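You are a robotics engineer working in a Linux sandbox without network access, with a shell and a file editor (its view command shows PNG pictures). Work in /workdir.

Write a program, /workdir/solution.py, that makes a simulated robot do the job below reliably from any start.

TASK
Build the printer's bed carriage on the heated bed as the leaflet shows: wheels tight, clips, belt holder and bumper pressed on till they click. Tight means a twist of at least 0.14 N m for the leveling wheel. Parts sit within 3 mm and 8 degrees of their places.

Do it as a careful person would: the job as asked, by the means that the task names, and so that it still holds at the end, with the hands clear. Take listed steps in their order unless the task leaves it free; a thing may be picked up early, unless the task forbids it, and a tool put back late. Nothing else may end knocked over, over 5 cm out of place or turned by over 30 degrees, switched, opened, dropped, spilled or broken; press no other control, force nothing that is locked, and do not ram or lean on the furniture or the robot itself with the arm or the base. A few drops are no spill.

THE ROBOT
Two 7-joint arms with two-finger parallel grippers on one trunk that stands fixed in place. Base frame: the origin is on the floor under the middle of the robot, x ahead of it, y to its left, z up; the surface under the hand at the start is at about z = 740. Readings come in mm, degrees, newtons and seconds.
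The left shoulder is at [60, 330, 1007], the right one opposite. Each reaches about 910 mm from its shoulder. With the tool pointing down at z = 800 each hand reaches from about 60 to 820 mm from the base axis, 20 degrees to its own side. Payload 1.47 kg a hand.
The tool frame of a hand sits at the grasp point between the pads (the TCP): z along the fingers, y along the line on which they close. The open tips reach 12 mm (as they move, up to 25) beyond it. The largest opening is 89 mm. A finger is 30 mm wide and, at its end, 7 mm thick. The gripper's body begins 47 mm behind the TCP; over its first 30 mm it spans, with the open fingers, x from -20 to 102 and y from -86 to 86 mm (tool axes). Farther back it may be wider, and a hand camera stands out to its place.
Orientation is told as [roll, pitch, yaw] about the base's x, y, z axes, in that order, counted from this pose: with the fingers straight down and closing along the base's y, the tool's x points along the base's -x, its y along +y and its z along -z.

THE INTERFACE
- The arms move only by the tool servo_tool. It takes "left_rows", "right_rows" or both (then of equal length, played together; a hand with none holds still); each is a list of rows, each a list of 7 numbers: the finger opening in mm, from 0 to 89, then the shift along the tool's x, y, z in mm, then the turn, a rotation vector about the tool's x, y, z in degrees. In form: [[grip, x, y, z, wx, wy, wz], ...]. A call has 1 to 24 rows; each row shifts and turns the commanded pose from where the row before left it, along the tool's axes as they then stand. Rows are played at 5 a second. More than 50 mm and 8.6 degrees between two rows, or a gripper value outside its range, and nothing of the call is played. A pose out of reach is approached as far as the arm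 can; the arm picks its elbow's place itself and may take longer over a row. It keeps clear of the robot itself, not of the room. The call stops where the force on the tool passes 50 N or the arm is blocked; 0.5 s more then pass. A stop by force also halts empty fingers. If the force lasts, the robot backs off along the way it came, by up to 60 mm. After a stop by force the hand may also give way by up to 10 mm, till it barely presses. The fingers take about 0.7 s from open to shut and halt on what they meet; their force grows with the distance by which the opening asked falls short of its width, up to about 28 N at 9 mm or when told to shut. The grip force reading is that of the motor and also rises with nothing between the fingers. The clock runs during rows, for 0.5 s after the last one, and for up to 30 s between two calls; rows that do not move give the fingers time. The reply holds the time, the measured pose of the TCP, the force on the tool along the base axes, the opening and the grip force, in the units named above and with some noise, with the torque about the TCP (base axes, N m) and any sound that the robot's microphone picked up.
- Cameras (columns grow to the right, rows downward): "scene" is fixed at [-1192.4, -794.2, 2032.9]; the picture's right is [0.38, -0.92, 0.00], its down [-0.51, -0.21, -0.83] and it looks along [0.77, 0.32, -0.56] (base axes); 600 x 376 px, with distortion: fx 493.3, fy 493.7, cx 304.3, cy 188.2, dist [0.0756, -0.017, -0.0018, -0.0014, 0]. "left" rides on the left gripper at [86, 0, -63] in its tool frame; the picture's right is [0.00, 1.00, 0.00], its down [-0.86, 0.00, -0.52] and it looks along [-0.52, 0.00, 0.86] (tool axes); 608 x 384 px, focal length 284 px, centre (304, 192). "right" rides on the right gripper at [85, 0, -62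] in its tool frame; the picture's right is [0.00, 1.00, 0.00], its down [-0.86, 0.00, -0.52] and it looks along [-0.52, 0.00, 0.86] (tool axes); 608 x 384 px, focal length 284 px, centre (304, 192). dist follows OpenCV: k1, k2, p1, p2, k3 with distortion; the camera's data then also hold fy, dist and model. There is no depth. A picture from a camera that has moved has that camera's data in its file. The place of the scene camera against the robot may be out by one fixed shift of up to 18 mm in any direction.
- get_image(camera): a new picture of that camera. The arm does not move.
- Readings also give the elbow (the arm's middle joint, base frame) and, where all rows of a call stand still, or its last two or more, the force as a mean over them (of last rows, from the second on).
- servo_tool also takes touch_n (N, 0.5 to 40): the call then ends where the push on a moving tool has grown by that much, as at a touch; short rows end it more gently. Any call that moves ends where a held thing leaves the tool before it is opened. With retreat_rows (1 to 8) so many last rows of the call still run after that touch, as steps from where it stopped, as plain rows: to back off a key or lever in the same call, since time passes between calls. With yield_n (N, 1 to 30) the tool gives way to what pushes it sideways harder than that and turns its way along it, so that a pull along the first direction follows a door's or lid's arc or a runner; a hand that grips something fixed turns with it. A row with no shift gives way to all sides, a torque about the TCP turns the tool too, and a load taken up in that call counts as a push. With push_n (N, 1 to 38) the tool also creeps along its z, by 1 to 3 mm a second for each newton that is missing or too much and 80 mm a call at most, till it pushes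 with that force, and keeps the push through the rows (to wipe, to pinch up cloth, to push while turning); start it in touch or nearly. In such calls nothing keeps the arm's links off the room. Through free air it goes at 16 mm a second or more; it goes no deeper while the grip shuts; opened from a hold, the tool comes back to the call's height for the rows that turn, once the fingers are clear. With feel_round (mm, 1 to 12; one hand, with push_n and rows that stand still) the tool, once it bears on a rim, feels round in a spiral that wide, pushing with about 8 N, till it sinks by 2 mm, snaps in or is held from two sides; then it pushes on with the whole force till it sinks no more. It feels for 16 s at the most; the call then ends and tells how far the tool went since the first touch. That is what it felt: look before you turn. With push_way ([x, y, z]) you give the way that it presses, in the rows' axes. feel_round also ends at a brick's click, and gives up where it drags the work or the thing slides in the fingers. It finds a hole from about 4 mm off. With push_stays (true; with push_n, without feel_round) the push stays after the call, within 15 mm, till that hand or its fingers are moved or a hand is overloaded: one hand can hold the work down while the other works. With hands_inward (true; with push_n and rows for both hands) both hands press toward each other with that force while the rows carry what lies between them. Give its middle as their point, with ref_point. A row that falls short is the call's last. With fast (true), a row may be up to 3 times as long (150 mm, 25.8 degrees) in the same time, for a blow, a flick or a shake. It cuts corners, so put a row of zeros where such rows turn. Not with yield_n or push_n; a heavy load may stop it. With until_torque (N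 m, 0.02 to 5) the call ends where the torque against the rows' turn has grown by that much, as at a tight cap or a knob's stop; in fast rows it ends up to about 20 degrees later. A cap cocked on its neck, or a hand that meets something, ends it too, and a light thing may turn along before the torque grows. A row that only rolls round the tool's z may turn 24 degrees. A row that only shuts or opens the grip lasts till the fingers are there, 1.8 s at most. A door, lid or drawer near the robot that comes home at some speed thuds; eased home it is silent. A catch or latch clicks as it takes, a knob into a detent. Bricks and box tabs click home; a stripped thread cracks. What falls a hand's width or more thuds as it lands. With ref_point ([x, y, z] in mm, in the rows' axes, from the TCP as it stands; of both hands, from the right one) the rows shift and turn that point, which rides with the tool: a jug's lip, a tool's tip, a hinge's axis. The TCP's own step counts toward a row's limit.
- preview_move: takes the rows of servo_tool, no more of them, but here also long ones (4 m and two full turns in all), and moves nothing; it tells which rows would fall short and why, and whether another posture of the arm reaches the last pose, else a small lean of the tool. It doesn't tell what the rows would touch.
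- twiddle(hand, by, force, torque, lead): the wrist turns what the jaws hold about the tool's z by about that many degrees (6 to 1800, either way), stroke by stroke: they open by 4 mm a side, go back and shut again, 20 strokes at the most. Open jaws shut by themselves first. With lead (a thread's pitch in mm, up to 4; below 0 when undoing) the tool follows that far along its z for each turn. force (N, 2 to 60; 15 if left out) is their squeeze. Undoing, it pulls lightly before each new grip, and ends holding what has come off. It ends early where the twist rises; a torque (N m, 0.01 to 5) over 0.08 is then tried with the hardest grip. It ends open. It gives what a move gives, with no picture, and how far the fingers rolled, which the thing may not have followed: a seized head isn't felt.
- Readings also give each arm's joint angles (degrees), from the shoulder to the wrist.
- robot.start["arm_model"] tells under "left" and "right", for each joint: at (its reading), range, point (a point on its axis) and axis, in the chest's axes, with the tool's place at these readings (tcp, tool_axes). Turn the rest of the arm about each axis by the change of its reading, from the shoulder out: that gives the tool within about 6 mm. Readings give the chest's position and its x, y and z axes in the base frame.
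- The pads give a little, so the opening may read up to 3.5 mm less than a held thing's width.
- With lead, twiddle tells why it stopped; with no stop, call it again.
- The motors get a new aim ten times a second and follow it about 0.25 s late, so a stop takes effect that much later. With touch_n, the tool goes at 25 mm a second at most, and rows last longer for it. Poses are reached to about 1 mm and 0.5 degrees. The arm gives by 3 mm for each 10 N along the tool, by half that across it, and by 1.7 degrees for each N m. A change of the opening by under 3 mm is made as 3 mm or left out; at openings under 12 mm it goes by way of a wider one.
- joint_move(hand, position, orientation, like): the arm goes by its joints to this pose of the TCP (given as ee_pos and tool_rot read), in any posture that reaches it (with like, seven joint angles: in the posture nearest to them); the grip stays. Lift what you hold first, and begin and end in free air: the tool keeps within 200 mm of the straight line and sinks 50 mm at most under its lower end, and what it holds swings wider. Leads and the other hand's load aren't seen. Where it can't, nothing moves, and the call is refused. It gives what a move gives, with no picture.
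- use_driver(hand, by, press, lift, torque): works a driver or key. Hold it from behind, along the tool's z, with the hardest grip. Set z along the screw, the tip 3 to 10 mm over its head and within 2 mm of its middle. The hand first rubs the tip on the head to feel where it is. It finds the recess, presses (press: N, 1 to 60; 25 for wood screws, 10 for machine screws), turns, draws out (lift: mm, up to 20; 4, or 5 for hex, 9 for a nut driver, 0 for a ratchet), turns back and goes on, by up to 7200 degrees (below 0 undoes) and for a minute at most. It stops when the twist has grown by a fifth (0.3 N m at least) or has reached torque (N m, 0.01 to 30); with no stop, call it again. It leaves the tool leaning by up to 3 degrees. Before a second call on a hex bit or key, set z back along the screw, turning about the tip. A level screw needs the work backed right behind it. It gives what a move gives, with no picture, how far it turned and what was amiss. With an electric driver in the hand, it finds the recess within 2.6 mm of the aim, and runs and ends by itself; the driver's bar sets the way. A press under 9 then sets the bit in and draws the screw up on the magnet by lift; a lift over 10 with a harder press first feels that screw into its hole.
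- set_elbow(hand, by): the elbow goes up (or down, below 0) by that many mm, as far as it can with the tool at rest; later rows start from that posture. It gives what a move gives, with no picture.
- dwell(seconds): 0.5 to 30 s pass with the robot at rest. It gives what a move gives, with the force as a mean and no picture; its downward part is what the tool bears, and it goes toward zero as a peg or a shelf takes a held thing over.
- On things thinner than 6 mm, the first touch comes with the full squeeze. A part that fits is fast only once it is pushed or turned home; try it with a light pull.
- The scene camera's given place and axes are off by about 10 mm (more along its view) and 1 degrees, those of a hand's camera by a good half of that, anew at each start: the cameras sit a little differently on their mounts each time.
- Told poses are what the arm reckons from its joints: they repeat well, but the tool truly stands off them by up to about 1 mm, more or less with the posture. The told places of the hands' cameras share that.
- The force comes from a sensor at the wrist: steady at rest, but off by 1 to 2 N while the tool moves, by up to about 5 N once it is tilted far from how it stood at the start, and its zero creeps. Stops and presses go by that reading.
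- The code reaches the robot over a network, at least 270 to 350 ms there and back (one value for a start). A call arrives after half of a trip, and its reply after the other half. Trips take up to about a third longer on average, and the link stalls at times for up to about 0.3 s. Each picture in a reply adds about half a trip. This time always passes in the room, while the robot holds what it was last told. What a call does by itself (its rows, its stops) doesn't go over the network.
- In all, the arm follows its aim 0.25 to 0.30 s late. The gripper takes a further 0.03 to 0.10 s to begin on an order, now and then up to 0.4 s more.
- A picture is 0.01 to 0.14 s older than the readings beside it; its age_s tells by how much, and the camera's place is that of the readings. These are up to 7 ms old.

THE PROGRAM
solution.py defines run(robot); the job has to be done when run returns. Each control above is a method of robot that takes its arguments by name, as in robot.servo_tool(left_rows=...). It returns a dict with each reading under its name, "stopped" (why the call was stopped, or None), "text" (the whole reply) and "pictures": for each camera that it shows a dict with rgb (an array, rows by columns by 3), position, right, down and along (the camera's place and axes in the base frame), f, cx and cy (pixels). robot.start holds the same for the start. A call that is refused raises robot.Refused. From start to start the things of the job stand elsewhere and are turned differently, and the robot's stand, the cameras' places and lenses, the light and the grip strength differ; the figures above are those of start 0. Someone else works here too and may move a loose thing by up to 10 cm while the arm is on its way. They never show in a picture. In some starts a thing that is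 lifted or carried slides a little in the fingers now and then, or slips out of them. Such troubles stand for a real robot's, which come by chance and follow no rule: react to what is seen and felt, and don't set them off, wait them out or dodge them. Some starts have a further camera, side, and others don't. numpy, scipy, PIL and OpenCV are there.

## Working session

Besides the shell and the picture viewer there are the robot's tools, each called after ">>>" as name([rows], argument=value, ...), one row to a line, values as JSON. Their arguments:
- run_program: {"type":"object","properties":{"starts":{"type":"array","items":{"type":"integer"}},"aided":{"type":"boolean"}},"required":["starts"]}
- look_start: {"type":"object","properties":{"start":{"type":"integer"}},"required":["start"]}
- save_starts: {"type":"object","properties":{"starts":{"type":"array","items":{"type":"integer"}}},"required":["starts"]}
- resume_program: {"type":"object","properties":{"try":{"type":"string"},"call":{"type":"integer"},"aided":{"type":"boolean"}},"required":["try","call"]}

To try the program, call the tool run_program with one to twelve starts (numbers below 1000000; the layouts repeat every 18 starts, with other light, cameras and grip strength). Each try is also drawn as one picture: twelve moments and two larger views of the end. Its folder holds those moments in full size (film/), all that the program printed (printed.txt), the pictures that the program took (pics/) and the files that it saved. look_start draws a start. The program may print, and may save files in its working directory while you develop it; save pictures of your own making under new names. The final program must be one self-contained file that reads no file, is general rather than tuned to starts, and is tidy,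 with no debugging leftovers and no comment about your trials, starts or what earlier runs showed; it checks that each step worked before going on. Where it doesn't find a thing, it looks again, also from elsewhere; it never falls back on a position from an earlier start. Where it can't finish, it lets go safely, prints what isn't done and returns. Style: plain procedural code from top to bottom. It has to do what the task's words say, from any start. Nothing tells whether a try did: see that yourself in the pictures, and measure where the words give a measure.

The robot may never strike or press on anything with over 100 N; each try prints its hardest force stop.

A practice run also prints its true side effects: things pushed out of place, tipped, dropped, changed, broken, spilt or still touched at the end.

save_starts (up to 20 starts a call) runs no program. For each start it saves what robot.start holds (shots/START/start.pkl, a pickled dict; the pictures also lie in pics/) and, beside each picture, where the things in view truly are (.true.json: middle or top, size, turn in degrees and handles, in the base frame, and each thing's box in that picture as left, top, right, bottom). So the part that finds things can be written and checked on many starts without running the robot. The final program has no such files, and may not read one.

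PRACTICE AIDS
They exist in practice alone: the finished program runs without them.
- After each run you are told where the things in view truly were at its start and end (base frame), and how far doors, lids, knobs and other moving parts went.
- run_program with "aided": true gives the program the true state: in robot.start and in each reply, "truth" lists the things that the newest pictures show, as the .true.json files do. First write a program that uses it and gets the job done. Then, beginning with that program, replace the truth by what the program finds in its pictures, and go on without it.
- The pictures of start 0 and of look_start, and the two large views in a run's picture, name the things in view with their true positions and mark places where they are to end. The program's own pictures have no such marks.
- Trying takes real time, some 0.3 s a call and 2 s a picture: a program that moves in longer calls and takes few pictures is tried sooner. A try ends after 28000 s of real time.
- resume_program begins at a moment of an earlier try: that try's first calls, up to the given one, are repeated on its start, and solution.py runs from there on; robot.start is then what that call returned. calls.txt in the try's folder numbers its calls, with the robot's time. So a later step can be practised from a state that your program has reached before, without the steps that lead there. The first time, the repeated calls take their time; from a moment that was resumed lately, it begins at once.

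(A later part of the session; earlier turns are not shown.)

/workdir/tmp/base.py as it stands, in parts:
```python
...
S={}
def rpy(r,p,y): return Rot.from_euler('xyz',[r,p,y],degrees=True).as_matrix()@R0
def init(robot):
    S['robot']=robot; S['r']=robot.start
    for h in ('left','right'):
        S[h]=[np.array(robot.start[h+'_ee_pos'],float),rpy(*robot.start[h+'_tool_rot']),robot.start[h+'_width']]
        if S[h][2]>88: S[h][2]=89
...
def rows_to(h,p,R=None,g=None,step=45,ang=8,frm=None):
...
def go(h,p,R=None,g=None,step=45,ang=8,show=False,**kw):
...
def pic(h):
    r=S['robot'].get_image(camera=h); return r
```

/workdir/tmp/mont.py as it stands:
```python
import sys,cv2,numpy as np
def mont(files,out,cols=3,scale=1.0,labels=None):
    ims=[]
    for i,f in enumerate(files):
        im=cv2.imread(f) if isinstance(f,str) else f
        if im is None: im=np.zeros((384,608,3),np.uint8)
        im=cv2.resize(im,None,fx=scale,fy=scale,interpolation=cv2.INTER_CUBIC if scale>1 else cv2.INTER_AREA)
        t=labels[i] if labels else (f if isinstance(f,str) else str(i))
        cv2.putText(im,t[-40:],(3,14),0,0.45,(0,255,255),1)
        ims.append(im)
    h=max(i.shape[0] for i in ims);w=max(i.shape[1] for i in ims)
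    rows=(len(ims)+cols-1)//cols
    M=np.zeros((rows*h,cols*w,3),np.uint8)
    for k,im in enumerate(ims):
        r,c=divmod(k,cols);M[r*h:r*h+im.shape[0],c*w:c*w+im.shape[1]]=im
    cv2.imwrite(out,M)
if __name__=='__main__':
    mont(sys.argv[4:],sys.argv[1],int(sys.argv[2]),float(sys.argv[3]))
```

View /workdir/tmp/a.png

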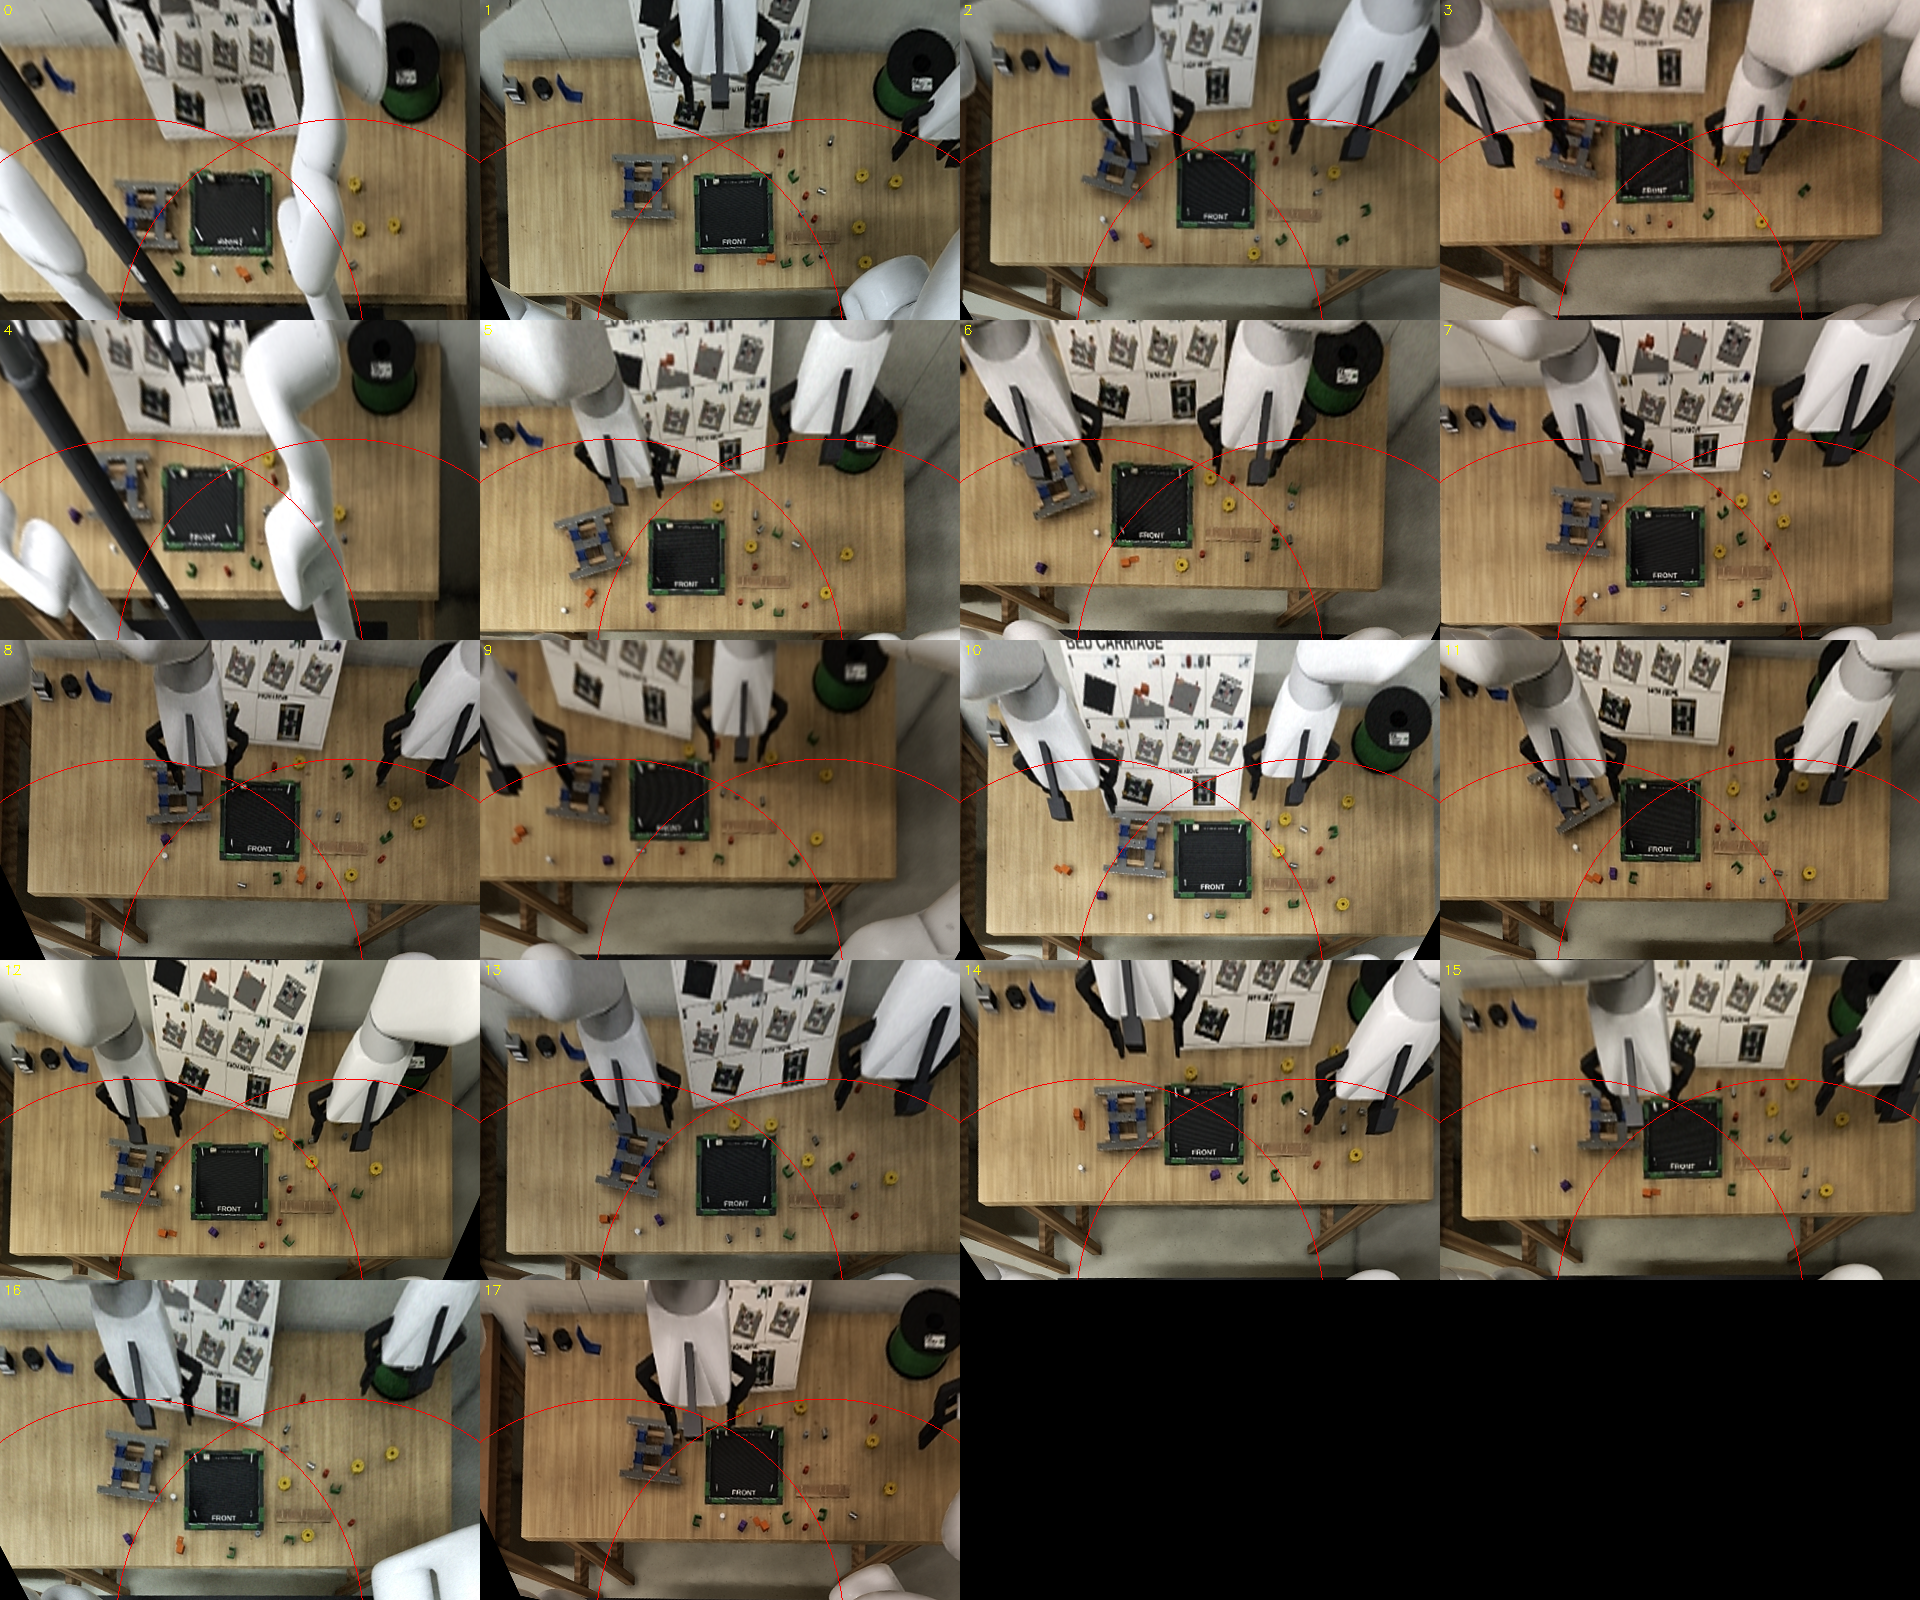

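```bash
cd /workdir; cat tmp/base.py > solution.py; cat >> solution.py <<'E'
CAM=np.array([86,0,-63.]); AL=np.array([-0.5176,0,0.8556])
def run(robot):
    init(robot)
    def show(r,h='left'): print('   ',r[h+'_ee_pos'],r[h+'_tool_rot'],r[h+'_width'],r['clock'],r[h+'_joint angles'])
    go('right',[400,-500,1000])
    go('left',[450,100,900],rpy(0,0,0))
    for i in range(3): show(robot.dwell(seconds=0.5))
    for i in range(6):
        show(robot.servo_tool(left_rows=[[89,0,40,0,0,0,0]]*2))
        show(robot.servo_tool(left_rows=[[89,0,-40,0,0,0,0]]*2))
    show(robot.dwell(seconds=1))
    for i in range(5):
        show(robot.servo_tool(left_rows=[[89,0.2,0,0,0,0,0]]))
    show(robot.dwell(seconds=1))
    for i in range(5):
        show(robot.servo_tool(left_rows=[[89,0,0,0,0,0,0]]))
    go('left',[600,330,778],rpy(0,0,60)) if 0 else 0
    go('left',[600,330,850],rpy(0,0,60))
    go('left',[600,330,778])
    R=S['left'][1]
    for d in (690,705,715,720,725,740):
        v=R.T@np.array([60+d-600,0,0.])
        r=robot.preview_move(left_rows=[[89,*map(float,v),0,0,0]])
        print(d,r['text'])
    print(r.keys())
    go('left',[450,150,950],rpy(0,0,0))
    # gripper seen by the other camera
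    go('left',[450,100,950],rpy(0,0,0))
    go('right',[450,-170,1000],rpy(0,0,-60))
    go('right',[450,-170,1000],Rot.from_euler('x',60,degrees=True).as_matrix()@rpy(0,0,90) if 0 else rpy(0,0,-90))
E
python3 - <<'E'
s=open('/workdir/solution.py').read()
s=s[:s.index("    # gripper seen")]+'''
    go('left',[450,100,950],rpy(0,0,0))
    go('right',[450,-250,950],rpy(0,0,-90))
    Rr=Rot.from_euler('x',60,degrees=True).as_matrix()@rpy(0,0,-90)
    go('right',[450,-250,950],Rot.from_euler('x',80,degrees=True).as_matrix()@rpy(0,0,-90))
    go('right',[450,-130,950],Rot.from_euler('x',110,degrees=True).as_matrix()@rpy(0,0,-90))
    pic('right')
    go('right',[450,-30,920]); pic('right')
    go('left',[450,100,950],g=0); pic('right')
    go('left',[450,100,950],rpy(0,0,90),g=0); pic('right')
    for g in (16,30,50,89):
        go('left',[450,100,950],g=g); pic('right')
    go('right',[450,-130,950]); pic('right')
'''
open('/workdir/solution.py','w').write(s)
E
```

```text
(no output)
```

>>> run_program(starts=[0])

```text
start 0: the program ran to its end; ended at 85 s after 59 calls; force stops 0; side effects: none; picture: runs/005_start0/film.png
truly, at the start (base frame, mm): terminal cover middle [263.0, -34.0, 748.0], turned -152.0 degrees; short spacer middle [501.0, -194.0, 747.0], turned -107.0 degrees; tall spacer middle [427.0, -281.0, 749.0], turned -71.0 degrees; tall spacer middle [644.0, -305.0, 749.0], turned 82.0 degrees; carriage plate middle [410.0, 240.0, 770.0], turned -92.0 degrees; linear bearing middle [285.0, -374.0, 747.0], turned 37.0 degrees; linear bearing middle [584.0, -239.0, 747.0], turned -135.0 degrees; leveling wheel middle [539.0, -310.0, 747.0], turned 106.0 degrees; leveling wheel middle [392.0, -393.0, 747.0], turned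 126.0 degrees; leveling wheel middle [527.0, -381.0, 747.0], turned 21.0 degrees; leveling wheel middle [405.0, -501.0, 747.0], turned -169.0 degrees; bearing clip middle [270.0, 158.0, 748.0], turned -13.0 degrees; bearing clip middle [279.0, -108.0, 748.0], turned 129.0 degrees; bearing clip middle [519.0, -257.0, 748.0], turned -179.0 degrees; end bumper middle [264.0, 46.0, 749.0], turned 84.0 degrees; heated bed middle [442.0, 0.0, 761.0], turned -90.0 degrees
truly, at the end (base frame, mm): terminal cover middle [263.0, -34.0, 748.0], turned -152.0 degrees; short spacer middle [501.0, -194.0, 747.0], turned -107.0 degrees; tall spacer middle [427.0, -281.0, 749.0], turned -71.0 degrees; tall spacer middle [644.0, -305.0, 749.0], turned 82.0 degrees; carriage plate middle [410.0, 240.0, 770.0], turned -92.0 degrees; linear bearing middle [584.0, -239.0, 747.0], turned -135.0 degrees; leveling wheel middle [539.0, -310.0, 747.0], turned 106.0 degrees; leveling wheel middle [527.0, -381.0, 747.0], turned 21.0 degrees; bearing clip middle [270.0, 158.0, 748.0], turned -13.0 degrees; bearing clip middle [279.0, -108.0, 748.0], turned 129.0 degrees; bearing clip middle [519.0, -257.0, 748.0], turned -179.0 degrees; belt holder middle [406.0, 400.0, 750.0], turned 97.0 degrees; end bumper middle [264.0, 46.0, 749.0], turned 84.0 degrees; heated bed middle [442.0, 0.0, 761.0], turned -90.0 degrees; carriage rest middle [410.0, 240.0, 752.0], turned -92.0 degrees; bearing rack middle [362.0, -250.0, 744.0], turned -90.0 degrees
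  [449.2, 100.7, 900.0] [-0.1, 0.0, 0.0] 88.7 43.1 [19.0, 1.3, 11.6, 127.1, -0.3, 51.5, -149.3]
    [449.2, 100.7, 900.0] [-0.1, 0.0, 0.0] 88.7 44.3 [19.0, 1.3, 11.6, 127.1, -0.3, 51.5, -149.3]
    [449.2, 100.7, 900.0] [-0.1, 0.0, 0.0] 88.7 45.4 [19.0, 1.3, 11.6, 127.1, -0.3, 51.5, -149.2]
left to [600. 330. 850.] at [599.3 330.  850.6] [0.1, -0.1, 60.0] F [-0.2, -0.1, 0.1] w 88.7 0.2 stop None t 48.7 []
left to [600. 330. 778.] at [598.9 330.3 778.3] [0.1, -0.1, 60.0] F [-0.4, 0.2, -0.1] w 88.7 0.0 stop None t 50.1 []
690 every row is in reach
705 every row is in reach
715 every row is in reach
720 every row is in reach
725 every row is in reach
740 left hand would fall short: row 1 (row 1: the arm is stretched; short by 15.0 mm and 0.0 degrees; no clear posture reaches the last pose from here; it does with the tool turned by [-15.0, -26.0, 0.0] degrees about the base axes)
dict_keys(['stopped', 'text', 'left hand would fall short', 'pictures'])
left to [450. 150. 950.] at [448.  150.  950.3] [0.3, 0.0, -0.1] F [-0.4, 0.2, 0.4] w 88.7 0.0 stop None t 55.1 []
left to [450. 100. 950.] at [448.9  99.9 950.5] [0.4, 0.1, 0.0] F [-0.2, 0.1, -0.4] w 88.7 0.2 stop None t 56.4 []
right to [ 450. -250.  950.] at [ 450.2 -249.8  949.4] [-0.2, -0.3, -89.8] F [-0.1, -0.3, 0.3] w 88.7 0.0 stop None t 59.7 []
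right to [ 450. -250.  950.] at [ 449.8 -249.4  948.9] [-0.6, 79.8, -90.4] F [0.4, 0.5, 0.2] w 88.7 0.1 stop None t 62.9 []
right to [ 450. -130.  950.] at [ 450.  -130.8  949.2] [-179.1, 70.2, 90.8] F [-0.3, -0.4, 0.1] w 88.7 0.1 stop None t 65.4 []
right to [450. -30. 920.] at [449.5 -30.6 919.1] [-179.5, 70.0, 90.7] F [-0.7, -0.2, 0.4] w 88.7 0.1 stop None t 67.7 []
left to [450. 100. 950.] at [448.9 100.1 950.7] [0.3, 0.1, 0.0] F [-0.1, 0.0, 0.1] w 0.0 22.8 stop None t 70.0 []
left to [450. 100. 950.] at [449.   99.9 950.7] [0.1, 0.0, 90.2] F [0.1, 0.3, 0.2] w 0.0 22.3 stop None t 73.9 []
left to [450. 100. 950.] at [449.  100.  950.6] [0.1, 0.0, 90.1] F [0.0, 0.4, 0.2] w 16.0 0.0 stop None t 75.8 []
left to [450. 100. 950.] at [449.  100.  950.6] [0.1, 0.0, 90.1] F [0.0, 0.4, 0.3] w 29.9 0.0 stop None t 77.7 []
left to [450. 100. 950.] at [449.  100.  950.6] [0.1, 0.0, 90.1] F [0.0, 0.4, 0.4] w 50.0 0.1 stop None t 79.5 []
left to [450. 100. 950.] at [449.  100.  950.6] [0.1, 0.0, 90.1] F [0.1, 0.3, 0.3] w 88.7 0.0 stop None t 81.5 []
right to [ 450. -130.  950.] at [ 450.2 -130.8  949.3] [-179.5, 70.1, 90.6] F [-0.3, 0.1, 0.5] w 88.7 0.1 stop None t 83.8 []
```

```bash
cd /workdir; head -30 runs/005_start0/printed.txt | cut -c1-110; python3 - <<'E'
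import cv2,glob,sys
sys.path.insert(0,'tmp')
from mont import mont
fs=sorted(glob.glob('runs/005_start0/pics/*.png'))[3:]
L=lambda f:cv2.imread(f)[::-1,::-1].copy()
mont([L(f) for f in fs],'tmp/a.png',3,1,fs)
E
```

```text
right to [ 400. -500. 1000.] at [ 400.1 -499.8  999.3] [0.0, -0.3, 0.0] F [-0.9, 0.2, -0.2] w 88.7 0.1 stop No
left to [450. 100. 900.] at [449.5 100.5 900.4] [-0.1, 0.0, 0.0] F [0.0, 0.6, 0.3] w 88.7 0.1 stop None t 3.5 
    [449.8, 100.3, 900.3] [-0.1, 0.0, 0.0] 88.7 4.9 [20.4, 1.4, 10.1, 126.9, -0.3, 51.6, -149.3]
    [449.8, 100.3, 900.3] [-0.1, 0.0, 0.0] 88.7 6.3 [20.4, 1.4, 10.1, 126.9, -0.3, 51.6, -149.3]
    [449.8, 100.3, 900.3] [-0.1, 0.0, 0.0] 88.7 7.7 [20.4, 1.4, 10.1, 126.9, -0.3, 51.6, -149.3]
    [449.6, 180.2, 900.1] [-0.2, 0.0, 0.0] 88.7 8.9 [15.7, -5.0, 5.2, 134.2, 0.8, 50.7, -159.6]
    [450.0, 101.1, 900.3] [-0.1, 0.0, 0.0] 88.7 11.0 [20.1, 1.4, 10.3, 127.0, -0.2, 51.6, -149.4]
    [449.2, 180.0, 899.8] [0.0, 0.0, 0.0] 88.7 13.1 [15.5, -5.0, 5.5, 134.2, 0.7, 50.7, -159.4]
    [450.4, 101.2, 900.0] [-0.1, 0.0, 0.0] 88.7 15.2 [19.9, 1.5, 10.6, 126.9, -0.3, 51.6, -149.4]
    [450.5, 180.1, 900.3] [0.0, 0.0, 0.0] 88.7 17.4 [15.2, -4.8, 5.8, 134.0, 0.7, 50.8, -159.5]
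    [450.1, 100.4, 900.1] [-0.1, 0.0, 0.0] 88.7 19.4 [19.7, 1.4, 10.9, 126.9, -0.3, 51.6, -149.3]
    [449.4, 180.4, 899.9] [-0.2, 0.0, 0.0] 88.7 20.9 [14.9, -5.0, 5.9, 134.3, 0.9, 50.6, -159.7]
    [449.9, 99.8, 899.9] [0.1, 0.0, 0.1] 88.7 22.1 [19.5, 1.5, 11.1, 126.8, -0.4, 51.7, -149.0]
    [450.4, 179.7, 899.7] [0.0, 0.0, 0.0] 88.7 24.2 [14.7, -4.8, 6.3, 134.0, 0.7, 50.7, -159.5]
    [450.2, 101.4, 899.8] [-0.1, 0.0, 0.0] 88.7 26.3 [19.1, 1.4, 11.3, 127.0, -0.3, 51.6, -149.4]
    [450.4, 180.1, 899.9] [0.0, 0.0, 0.0] 88.7 28.4 [14.5, -4.8, 6.5, 134.1, 0.7, 50.7, -159.6]
    [450.0, 101.1, 899.7] [-0.1, 0.0, 0.0] 88.7 30.4 [18.9, 1.4, 11.5, 127.0, -0.3, 51.6, -149.3]
    [450.0, 101.0, 899.7] [-0.1, 0.0, 0.0] 88.7 32.3 [19.0, 1.4, 11.5, 127.0, -0.3, 51.6, -149.3]
    [450.0, 101.0, 899.7] [-0.1, 0.0, 0.0] 88.7 33.5 [18.9, 1.4, 11.5, 127.0, -0.3, 51.6, -149.3]
    [450.0, 101.0, 899.7] [-0.1, 0.0, 0.0] 88.7 34.5 [18.9, 1.4, 11.5, 127.0, -0.3, 51.6, -149.3]
    [450.0, 101.0, 899.7] [-0.1, 0.0, 0.0] 88.7 35.6 [18.9, 1.4, 11.5, 127.0, -0.3, 51.6, -149.3]
    [449.0, 100.6, 900.0] [-0.1, 0.0, 0.0] 88.7 36.8 [19.0, 1.3, 11.6, 127.1, -0.3, 51.5, -149.2]
    [449.2, 100.7, 900.0] [-0.1, 0.0, 0.0] 88.7 37.9 [19.0, 1.3, 11.6, 127.1, -0.3, 51.5, -149.2]
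    [449.2, 100.7, 900.0] [-0.1, 0.0, 0.0] 88.7 39.9 [19.0, 1.3, 11.6, 127.1, -0.3, 51.5, -149.3]
    [449.2, 100.7, 900.0] [-0.1, 0.0, 0.0] 88.7 40.9 [19.0, 1.3, 11.6, 127.1, -0.3, 51.5, -149.2]
    [449.2, 100.7, 900.0] [-0.1, 0.0, 0.0] 88.7 42.0 [19.0, 1.3, 11.6, 127.1, -0.3, 51.5, -149.2]
    [449.2, 100.7, 900.0] [-0.1, 0.0, 0.0] 88.7 43.1 [19.0, 1.3, 11.6, 127.1, -0.3, 51.5, -149.3]
    [449.2, 100.7, 900.0] [-0.1, 0.0, 0.0] 88.7 44.3 [19.0, 1.3, 11.6, 127.1, -0.3, 51.5, -149.3]
    [449.2, 100.7, 900.0] [-0.1, 0.0, 0.0] 88.7 45.4 [19.0, 1.3, 11.6, 127.1, -0.3, 51.5, -149.2]
left to [600. 330. 850.] at [599.3 330.  850.6] [0.1, -0.1, 60.0] F [-0.2, -0.1, 0.1] w 88.7 0.2 stop None t 4
```

View /workdir/tmp/a.png

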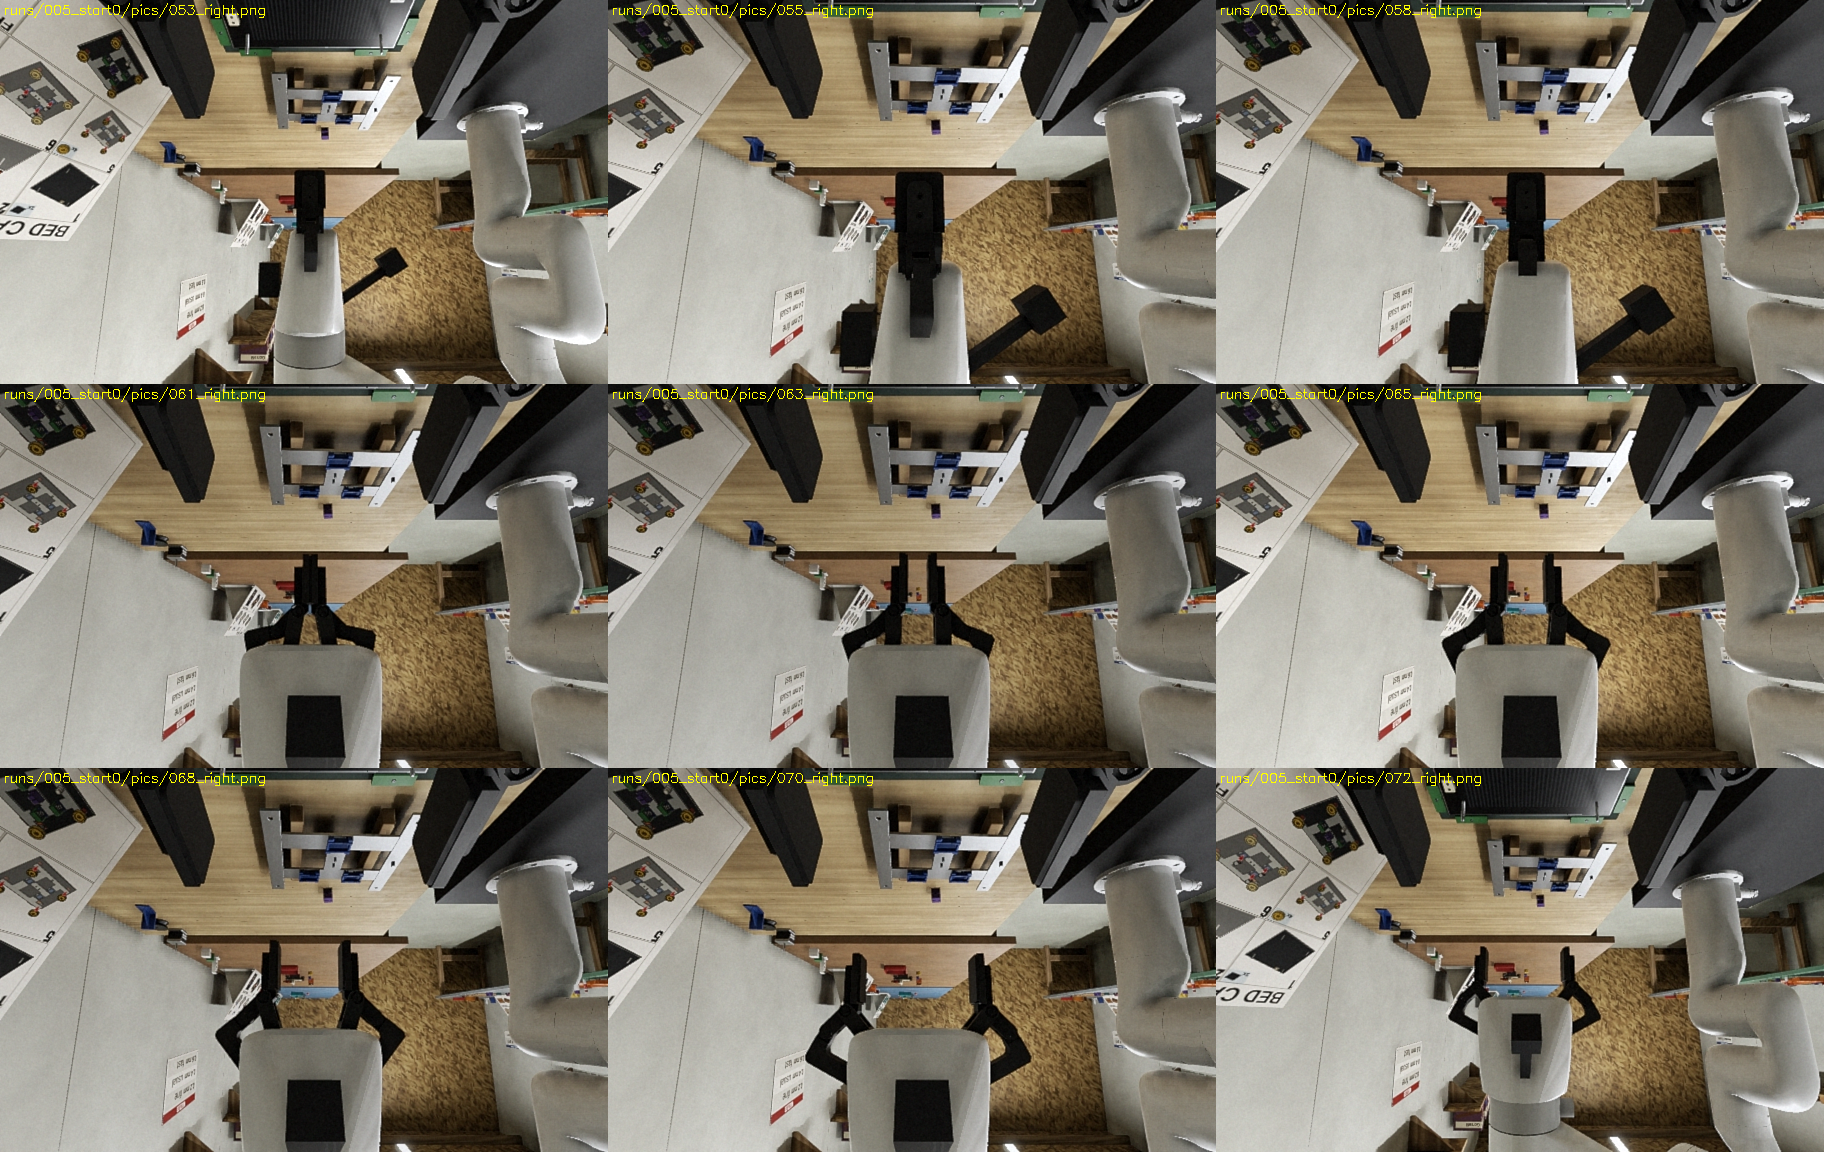

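```bash
cd /workdir; cat tmp/base.py > solution.py; cat >> solution.py <<'E'
def run(robot):
    init(robot)
    def P(r,h='left'): return np.array(r[h+'_ee_pos'])
    go('right',[400,-500,1000])
    go('left',[450,100,900],rpy(0,0,60))
    R=S['left'][1]
    for ax in range(3):
      for st in (0.1,0.3,-0.3,0.6,-0.6,1.0,-1.0):
        p0=P(S['r']); out=[]
        for i in range(6 if abs(st)<0.9 else 3):
            v=np.zeros(3); v[ax]=st
            r=S['r']=robot.servo_tool(left_rows=[[89,*map(float,R.T@v),0,0,0]]); S['left'][0]=S['left'][0]+v
            out.append('(%.1f %.1f %.1f)'%tuple(P(r)-S['left'][0]))
        print(ax,st,' '.join(out))
    rng=np.random.default_rng(0)
    for k in range(8):
        T=np.array([rng.uniform(350,700),rng.uniform(0,200),830.])
        rows,end=rows_to('left',T); r=robot.servo_tool(left_rows=rows); S['left']=end
        out=['(%.1f %.1f %.1f)'%tuple(P(r)-T)]
        for i in range(4):
            v=T-P(r); r=robot.servo_tool(left_rows=[[89,*map(float,R.T@v),0,0,0]]); S['left'][0]=S['left'][0]+v
            out.append('(%.1f %.1f %.1f)'%tuple(P(r)-T))
        out.append('down')
        for i in range(4):
            v=np.array([0,0,-3.]); T=T+v; r=robot.servo_tool(left_rows=[[89,*map(float,R.T@v),0,0,0]],touch_n=4); S['left'][0]=S['left'][0]+v
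            out.append('(%.1f %.1f %.1f)'%tuple(P(r)-T))
        print(' '.join(out), r['left_tool_rot'])
E
```

```text
(no output)
```

>>> run_program(starts=[2], aided=true)

```text
start 2: the program ran to its end; ended at 211 s after 182 calls; force stops 0; side effects: none; picture: runs/006_start2/film.png
truly, at the start (base frame, mm): terminal cover middle [428.0, 174.0, 748.0], turned -157.0 degrees; short spacer middle [433.0, -181.0, 747.0], turned -42.0 degrees; tall spacer middle [727.0, -226.0, 749.0], turned 102.0 degrees; tall spacer middle [679.0, -238.0, 749.0], turned 18.0 degrees; tall spacer middle [800.0, -430.0, 749.0], turned -149.0 degrees; carriage plate middle [658.0, 246.0, 770.0], turned -107.0 degrees; linear bearing middle [768.0, -124.0, 747.0], turned 63.0 degrees; linear bearing middle [650.0, -360.0, 747.0], turned -67.0 degrees; linear bearing middle [581.0, -372.0, 747.0], turned -160.0 degrees; leveling wheel middle [385.0, -171.0, 747.0], turned -89.0 degrees; leveling wheel middle [703.0, -501.0, 747.0], turned 141.0 degrees; leveling wheel middle [642.0, -421.0, 747.0], turned 122.0 degrees; leveling wheel middle [789.0, -231.0, 747.0], turned 136.0 degrees; bearing clip middle [432.0, -451.0, 748.0], turned 117.0 degrees; bearing clip middle [431.0, -258.0, 748.0], turned -54.0 degrees; bearing clip middle [526.0, -523.0, 748.0], turned 12.0 degrees
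truly, at the end (base frame, mm): terminal cover middle [428.0, 174.0, 748.0], turned -157.0 degrees; short spacer middle [433.0, -181.0, 747.0], turned -42.0 degrees; tall spacer middle [727.0, -226.0, 749.0], turned 102.0 degrees; tall spacer middle [679.0, -238.0, 749.0], turned 18.0 degrees; tall spacer middle [800.0, -430.0, 749.0], turned -149.0 degrees; carriage plate middle [658.0, 246.0, 770.0], turned -107.0 degrees; linear bearing middle [768.0, -124.0, 747.0], turned 63.0 degrees; linear bearing middle [650.0, -360.0, 747.0], turned -67.0 degrees; linear bearing middle [581.0, -372.0, 747.0], turned -160.0 degrees; leveling wheel middle [385.0, -171.0, 747.0], turned -89.0 degrees; leveling wheel middle [703.0, -501.0, 747.0], turned 141.0 degrees; leveling wheel middle [642.0, -421.0, 747.0], turned 122.0 degrees; leveling wheel middle [789.0, -231.0, 747.0], turned 136.0 degrees; bearing clip middle [432.0, -451.0, 748.0], turned 117.0 degrees; bearing clip middle [431.0, -258.0, 748.0], turned -54.0 degrees; bearing clip middle [526.0, -523.0, 748.0], turned 12.0 degrees
 -0.3) (0.5 0.8 -0.5) (0.3 1.0 -0.6)
1 0.1 (0.4 0.9 -0.6) (0.4 0.9 -0.6) (0.4 0.8 -0.6) (0.4 0.7 -0.6) (0.4 0.6 -0.6) (0.4 0.4 -0.6)
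1 0.3 (0.4 0.1 -0.6) (0.6 0.8 -0.7) (0.6 0.3 -0.7) (-0.5 1.4 -0.5) (-0.5 0.9 -0.5) (-0.5 0.6 -0.5)
1 -0.3 (-0.5 0.9 -0.5) (-0.5 1.2 -0.5) (-0.5 1.5 -0.5) (0.5 0.4 -0.5) (0.5 0.8 -0.5) (0.4 0.2 -0.4)
1 0.6 (0.6 1.0 -0.5) (0.6 0.2 -0.4) (0.7 0.7 -0.5) (-0.3 0.9 -0.3) (-0.3 0.3 -0.3) (-0.1 0.8 -0.4)
1 -0.6 (-0.4 0.2 -0.4) (-0.3 0.9 -0.4) (0.4 0.5 -0.4) (0.4 1.2 -0.3) (0.2 0.6 -0.5) (0.2 0.4 -0.4)
1 1.0 (0.3 0.4 -0.6) (0.5 0.4 -0.4) (0.4 0.4 -0.3)
1 -1.0 (0.4 1.3 -0.3) (0.6 0.5 -0.3) (0.2 0.4 -0.3)
2 0.1 (0.2 0.5 -0.4) (0.2 0.5 0.5) (0.1 0.5 0.4) (0.2 0.5 0.3) (0.2 0.5 0.2) (0.2 0.5 0.1)
2 0.3 (0.2 0.5 -0.2) (0.4 0.5 0.3) (0.4 0.6 -0.1) (0.4 0.6 -0.4) (0.4 0.6 -0.7) (0.2 0.3 0.4)
2 -0.3 (0.1 0.4 0.5) (0.1 0.5 -0.4) (0.2 0.4 0.1) (0.1 0.4 0.4) (0.2 0.6 -0.6) (0.3 0.5 -0.1)
2 0.6 (0.3 0.5 -0.7) (0.4 0.4 -0.0) (0.2 0.4 0.2) (0.2 0.4 -0.5) (0.3 0.3 0.1) (0.2 0.3 -0.7)
2 -0.6 (0.3 0.3 -0.1) (0.3 0.5 -0.3) (0.3 0.5 0.4) (0.2 0.5 -0.2) (0.3 0.4 0.6) (0.2 0.4 -0.0)
2 1.0 (0.4 0.3 0.2) (0.5 0.4 0.1) (0.4 0.3 0.2)
2 -1.0 (0.3 0.5 -0.1) (0.3 0.3 0.1) (0.1 0.4 -0.1)
(0.9 0.5 -0.2) (-1.1 -0.5 -0.1) (0.4 0.9 -0.2) (-0.0 -0.5 -0.3) (0.1 -0.4 1.1) down (0.2 -0.5 0.7) (0.1 -0.3 0.7) (-0.0 -0.4 0.9) (-0.1 -0.2 0.4) [-0.1, -0.3, 60.0]
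(1.2 1.2 -0.1) (-0.2 0.3 -0.3) (-0.4 -0.9 -0.3) (-0.1 0.3 0.7) (-0.2 -0.0 -0.4) down (-0.3 0.2 -0.5) (-0.4 0.2 -0.8) (-0.1 0.2 -0.5) (-0.1 -0.0 -0.3) [0.1, -0.1, 60.0]
(0.1 0.6 -0.5) (-0.0 -0.3 0.8) (-0.0 0.0 -0.4) (0.1 -0.1 -0.3) (-0.0 -0.1 -0.3) down (-0.1 0.4 0.1) (-0.6 0.2 -0.1) (-0.3 0.1 0.3) (-0.4 0.1 0.0) [0.1, -0.1, 60.0]
(0.3 1.3 -0.3) (0.2 -1.0 0.2) (0.2 0.6 0.1) (0.1 0.5 0.2) (-0.9 -0.7 -1.1) down (-0.6 -0.5 -0.4) (-0.4 -0.6 -0.3) (-0.4 -0.6 -0.9) (-0.3 -0.9 -0.6) [0.1, -0.1, 60.0]
(-0.6 0.8 -0.7) (0.9 0.5 0.5) (-0.4 -0.4 0.0) (-0.3 -0.3 0.1) (-0.2 0.9 0.2) down (0.3 0.6 0.0) (0.2 0.3 -0.3) (0.4 0.6 -0.2) (0.4 0.5 -0.6) [0.1, -0.1, 60.0]
(-0.3 0.7 -0.1) (0.6 0.9 -0.2) (-0.8 -0.4 -0.2) (0.3 -0.2 -0.2) (0.5 0.7 1.1) down (0.4 0.9 0.5) (0.3 0.8 0.7) (0.3 0.6 0.6) (0.4 0.4 0.8) [0.1, -0.1, 60.0]
(-0.9 0.5 -0.8) (0.7 0.7 0.6) (0.3 -0.3 0.7) (-0.7 -0.2 -0.4) (0.6 0.7 -0.2) down (0.8 0.4 -0.7) (0.8 0.4 -0.8) (0.7 0.4 -0.9) (-0.2 0.7 -0.7) [0.1, -0.1, 60.0]
(0.2 1.2 0.1) (0.1 -0.0 0.1) (0.1 0.1 0.0) (0.1 0.1 0.0) (-1.0 0.2 -0.1) down (-1.2 0.3 -0.4) (-0.9 0.3 -0.5) (-0.5 0.1 -0.2) (-0.8 0.2 -0.7) [0.1, -0.1, 60.0]
```

```bash
cd /workdir; cat runs/006*/printed.txt | cut -c1-200
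```

```text
right to [ 400. -500. 1000.] at [ 400.3 -500.5 1000.3] [0.2, 0.0, 0.1] F [0.2, 0.5, 0.2] w 88.7 0.0 stop None t 2.2 []
left to [450. 100. 900.] at [450.2 100.1 899.1] [-0.1, -0.2, 60.2] F [0.0, 0.0, -0.1] w 88.7 0.1 stop None t 4.7 []
0 0.1 (0.1 0.2 -0.2) (-0.1 0.2 -0.3) (-0.2 0.2 -0.3) (-0.3 0.2 -0.3) (0.6 0.0 -0.3) (0.4 0.0 -0.3)
0 0.3 (0.1 0.0 -0.3) (-0.2 0.0 -0.3) (0.9 0.9 -0.3) (0.5 0.8 -0.3) (1.0 0.8 -0.4) (0.7 0.8 -0.4)
0 -0.3 (1.0 0.8 -0.4) (0.1 1.0 -0.2) (0.5 1.0 -0.2) (0.8 1.0 -0.2) (0.1 -0.3 0.1) (0.5 -0.2 0.1)
0 0.6 (-0.1 -0.2 0.1) (0.3 1.0 -0.3) (-0.4 0.9 -0.3) (0.3 0.8 -0.3) (0.4 0.7 -0.4) (-0.3 0.7 -0.4)
0 -0.6 (0.3 0.7 -0.4) (-0.0 0.8 -0.4) (0.7 0.9 -0.4) (-0.0 0.7 -0.4) (0.7 0.8 -0.4) (0.2 0.0 -0.4)
0 1.0 (0.4 1.1 -0.4) (0.4 0.8 -0.3) (0.4 0.7 -0.4)
0 -1.0 (0.1 0.8 -0.3) (0.5 0.8 -0.5) (0.3 1.0 -0.6)
1 0.1 (0.4 0.9 -0.6) (0.4 0.9 -0.6) (0.4 0.8 -0.6) (0.4 0.7 -0.6) (0.4 0.6 -0.6) (0.4 0.4 -0.6)
1 0.3 (0.4 0.1 -0.6) (0.6 0.8 -0.7) (0.6 0.3 -0.7) (-0.5 1.4 -0.5) (-0.5 0.9 -0.5) (-0.5 0.6 -0.5)
1 -0.3 (-0.5 0.9 -0.5) (-0.5 1.2 -0.5) (-0.5 1.5 -0.5) (0.5 0.4 -0.5) (0.5 0.8 -0.5) (0.4 0.2 -0.4)
1 0.6 (0.6 1.0 -0.5) (0.6 0.2 -0.4) (0.7 0.7 -0.5) (-0.3 0.9 -0.3) (-0.3 0.3 -0.3) (-0.1 0.8 -0.4)
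1 -0.6 (-0.4 0.2 -0.4) (-0.3 0.9 -0.4) (0.4 0.5 -0.4) (0.4 1.2 -0.3) (0.2 0.6 -0.5) (0.2 0.4 -0.4)
1 1.0 (0.3 0.4 -0.6) (0.5 0.4 -0.4) (0.4 0.4 -0.3)
1 -1.0 (0.4 1.3 -0.3) (0.6 0.5 -0.3) (0.2 0.4 -0.3)
2 0.1 (0.2 0.5 -0.4) (0.2 0.5 0.5) (0.1 0.5 0.4) (0.2 0.5 0.3) (0.2 0.5 0.2) (0.2 0.5 0.1)
2 0.3 (0.2 0.5 -0.2) (0.4 0.5 0.3) (0.4 0.6 -0.1) (0.4 0.6 -0.4) (0.4 0.6 -0.7) (0.2 0.3 0.4)
2 -0.3 (0.1 0.4 0.5) (0.1 0.5 -0.4) (0.2 0.4 0.1) (0.1 0.4 0.4) (0.2 0.6 -0.6) (0.3 0.5 -0.1)
2 0.6 (0.3 0.5 -0.7) (0.4 0.4 -0.0) (0.2 0.4 0.2) (0.2 0.4 -0.5) (0.3 0.3 0.1) (0.2 0.3 -0.7)
2 -0.6 (0.3 0.3 -0.1) (0.3 0.5 -0.3) (0.3 0.5 0.4) (0.2 0.5 -0.2) (0.3 0.4 0.6) (0.2 0.4 -0.0)
2 1.0 (0.4 0.3 0.2) (0.5 0.4 0.1) (0.4 0.3 0.2)
2 -1.0 (0.3 0.5 -0.1) (0.3 0.3 0.1) (0.1 0.4 -0.1)
(0.9 0.5 -0.2) (-1.1 -0.5 -0.1) (0.4 0.9 -0.2) (-0.0 -0.5 -0.3) (0.1 -0.4 1.1) down (0.2 -0.5 0.7) (0.1 -0.3 0.7) (-0.0 -0.4 0.9) (-0.1 -0.2 0.4) [-0.1, -0.3, 60.0]
(1.2 1.2 -0.1) (-0.2 0.3 -0.3) (-0.4 -0.9 -0.3) (-0.1 0.3 0.7) (-0.2 -0.0 -0.4) down (-0.3 0.2 -0.5) (-0.4 0.2 -0.8) (-0.1 0.2 -0.5) (-0.1 -0.0 -0.3) [0.1, -0.1, 60.0]
(0.1 0.6 -0.5) (-0.0 -0.3 0.8) (-0.0 0.0 -0.4) (0.1 -0.1 -0.3) (-0.0 -0.1 -0.3) down (-0.1 0.4 0.1) (-0.6 0.2 -0.1) (-0.3 0.1 0.3) (-0.4 0.1 0.0) [0.1, -0.1, 60.0]
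(0.3 1.3 -0.3) (0.2 -1.0 0.2) (0.2 0.6 0.1) (0.1 0.5 0.2) (-0.9 -0.7 -1.1) down (-0.6 -0.5 -0.4) (-0.4 -0.6 -0.3) (-0.4 -0.6 -0.9) (-0.3 -0.9 -0.6) [0.1, -0.1, 60.0]
(-0.6 0.8 -0.7) (0.9 0.5 0.5) (-0.4 -0.4 0.0) (-0.3 -0.3 0.1) (-0.2 0.9 0.2) down (0.3 0.6 0.0) (0.2 0.3 -0.3) (0.4 0.6 -0.2) (0.4 0.5 -0.6) [0.1, -0.1, 60.0]
(-0.3 0.7 -0.1) (0.6 0.9 -0.2) (-0.8 -0.4 -0.2) (0.3 -0.2 -0.2) (0.5 0.7 1.1) down (0.4 0.9 0.5) (0.3 0.8 0.7) (0.3 0.6 0.6) (0.4 0.4 0.8) [0.1, -0.1, 60.0]
(-0.9 0.5 -0.8) (0.7 0.7 0.6) (0.3 -0.3 0.7) (-0.7 -0.2 -0.4) (0.6 0.7 -0.2) down (0.8 0.4 -0.7) (0.8 0.4 -0.8) (0.7 0.4 -0.9) (-0.2 0.7 -0.7) [0.1, -0.1, 60.0]
(0.2 1.2 0.1) (0.1 -0.0 0.1) (0.1 0.1 0.0) (0.1 0.1 0.0) (-1.0 0.2 -0.1) down (-1.2 0.3 -0.4) (-0.9 0.3 -0.5) (-0.5 0.1 -0.2) (-0.8 0.2 -0.7) [0.1, -0.1, 60.0]
```

```bash
cd /workdir
cat > tmp/base.py <<'E'
import numpy as np, cv2, pickle
from scipy.spatial.transform import Rotation as Rot
R0=np.diag([-1.,1,-1]); RD=np.diag([1.,-1,-1])
SH={'left':np.array([60,330.]),'right':np.array([60,-330.])}
CAM=np.array([86,0,-63.]); AL=np.array([-0.5176,0,0.8556])
S={'log':[]}
def rv(v): return Rot.from_rotvec(v,degrees=True).as_matrix()
def rz(a): return rv([0,0,a])
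def wrap(a): return (a+180)%360-180
def rpy(r,p,y): return Rot.from_euler('xyz',[r,p,y],degrees=True).as_matrix()@R0
def ori(c,th=0): return rz(c)@rv([0,-th,0])@RD
def az(h,p): return np.degrees(np.arctan2(p[1]-SH[h][1],p[0]-SH[h][0]))
def split(R):
    z=R[:,2]; ax=np.cross([0,0,-1],z); s=np.linalg.norm(ax)
    t=ax/max(s,1e-9)*np.degrees(np.arctan2(s,-z[2])); x=rv(-t)@R[:,0]
    return t,np.degrees(np.arctan2(x[1],x[0]))
def init(robot):
    S['robot']=robot; S['r']=robot.start
    for h in ('left','right'):
        S[h]=[*meas(h),robot.start[h+'_width']]
        if S[h][2]>88: S[h][2]=89
def meas(h): r=S['r']; return np.array(r[h+'_ee_pos'],float),rpy(*r[h+'_tool_rot'])
def rows_to(h,p,R=None,g=None,step=45,ang=8):
    p0,Ra,g0=S[h]
    R=Ra if R is None else R; g=g0 if g is None else g
    p=np.array(p,float)
    t0,c0=split(Ra);t1,c1=split(R)
    q7=S['r'][h+'_joint angles'][6]*(1 if h=='left' else -1)
    s0=q7+wrap(c0-az(h,p0)-q7); s1=wrap(c1-az(h,p))
    if abs(wrap(c1-c0))<1 and np.linalg.norm(p-p0)<150: s1=s0+wrap(s1-s0)
    c1=c0+(s1-s0)+az(h,p)-az(h,p0)
    n=max(1,int(np.ceil(max(np.linalg.norm(p-p0)/step,(np.linalg.norm(t1-t0)+abs(c1-c0))/ang))))
    rows=[];Rc=Ra
    for i in range(1,n+1):
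        k=i/n; Rn=rv(t0+(t1-t0)*k)@rz(c0+(c1-c0)*k)@RD
        rows.append([float(g)]+list(map(float,Rc.T@(p-p0)/n))+list(map(float,Rot.from_matrix(Rc.T@Rn).as_rotvec(degrees=True))))
        Rc=Rn
    return rows,[p,R,g]
def say(h,tag=''):
    r=S['r']; print(tag,h[0],np.round(meas(h)[0],1),r[h+'_tool_rot'],'F',r[h+'_wrist_force'],'T',r[h+'_torque'],'w',r[h+'_width'],r[h+'_gripper_force'],r['stopped'] or '',*[l for l in r['text'].split('\n') if not l.startswith(('left_','right_','chest','clock','head','left joints','right joints'))])
def go(h,p,R=None,g=None,step=45,ang=8,show=False,**kw):
    rows,end=rows_to(h,p,R,g,step,ang)
    for i in range(0,len(rows),24):
        r=S['r']=S['robot'].servo_tool(**{h+'_rows':rows[i:i+24]},**kw)
        if r['stopped']: break
    S[h]=end
    pm,Rm=meas(h)
    bad=r['stopped'] or np.linalg.norm(pm-end[0])>5 or Rot.from_matrix(Rm.T@end[1]).magnitude()>0.04
    if bad: S[h]=[pm,Rm,end[2]]
    if show or bad: say(h,'to %s'%np.round(end[0],1))
    return r
def pic(h,tag=''):
    r=S['robot'].get_image(camera=h); p=dict(r['pictures'][h])
    if h in SH: p.update(hand=h,tag=tag,tcp=meas(h)[0],R=meas(h)[1],w=S['r'][h+'_width'],q=S['r'][h+'_joint angles'],truth=r.get('truth')); S['log'].append(p)
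    return p
def view(h,T,d,R,tag=''):
    p=np.array(T,float)-R@(CAM+AL*d)
    go(h,p,R); S['r']=S['robot'].dwell(seconds=0.5); return pic(h,tag)
def dump(): pickle.dump(S['log'],open('log.pkl','wb'))
E
cat tmp/base.py > solution.py; cat >> solution.py <<'E'
def run(robot):
    init(robot)
    key=round(robot.start['left_ee_pos'][1])
    B=np.array({25:(442,0),88:(562,-50),172:(409,106),171:(409,106)}[key]+(748.,))
    for h,sg in (('left',1),('right',-1)):
        o='right' if h=='left' else 'left'
        go(o,[350,-sg*450,1000],ori(az(o,[350,-sg*450])+sg*100))
        T=np.array([400,sg*560,900.])
        go(h,T+[0,0,100],ori(az(h,T)-sg*100)); go(h,T)
        for g in (89,70,50,30,16,0,30,60,89):
            go(h,T,g=g); S['r']=robot.dwell(seconds=0.5); pic(h,'finger')
        go(h,B+[0,sg*100,250])
        a=az(h,B)
        for psi,th,d in ((-130,0,260),(-130,31,260),(-130,15,180),(-90,15,260),(-45,0,240),(0,15,260),(0,31,200),(45,30,260),(90,15,200),(90,0,260),(130,15,260),(130,-10,280),(130,40,240)):
            view(h,B,d,ori(a+psi*sg,th),'bed')
        for dx,dy in ((87,87),(87,-87),(-87,-87),(-87,87)):
            view(h,B+[dx,dy,10],150,ori(a+130*sg,10),'screw')
        go(h,B+[0,sg*100,250])
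    dump()
E
```

```text
(no output)
```

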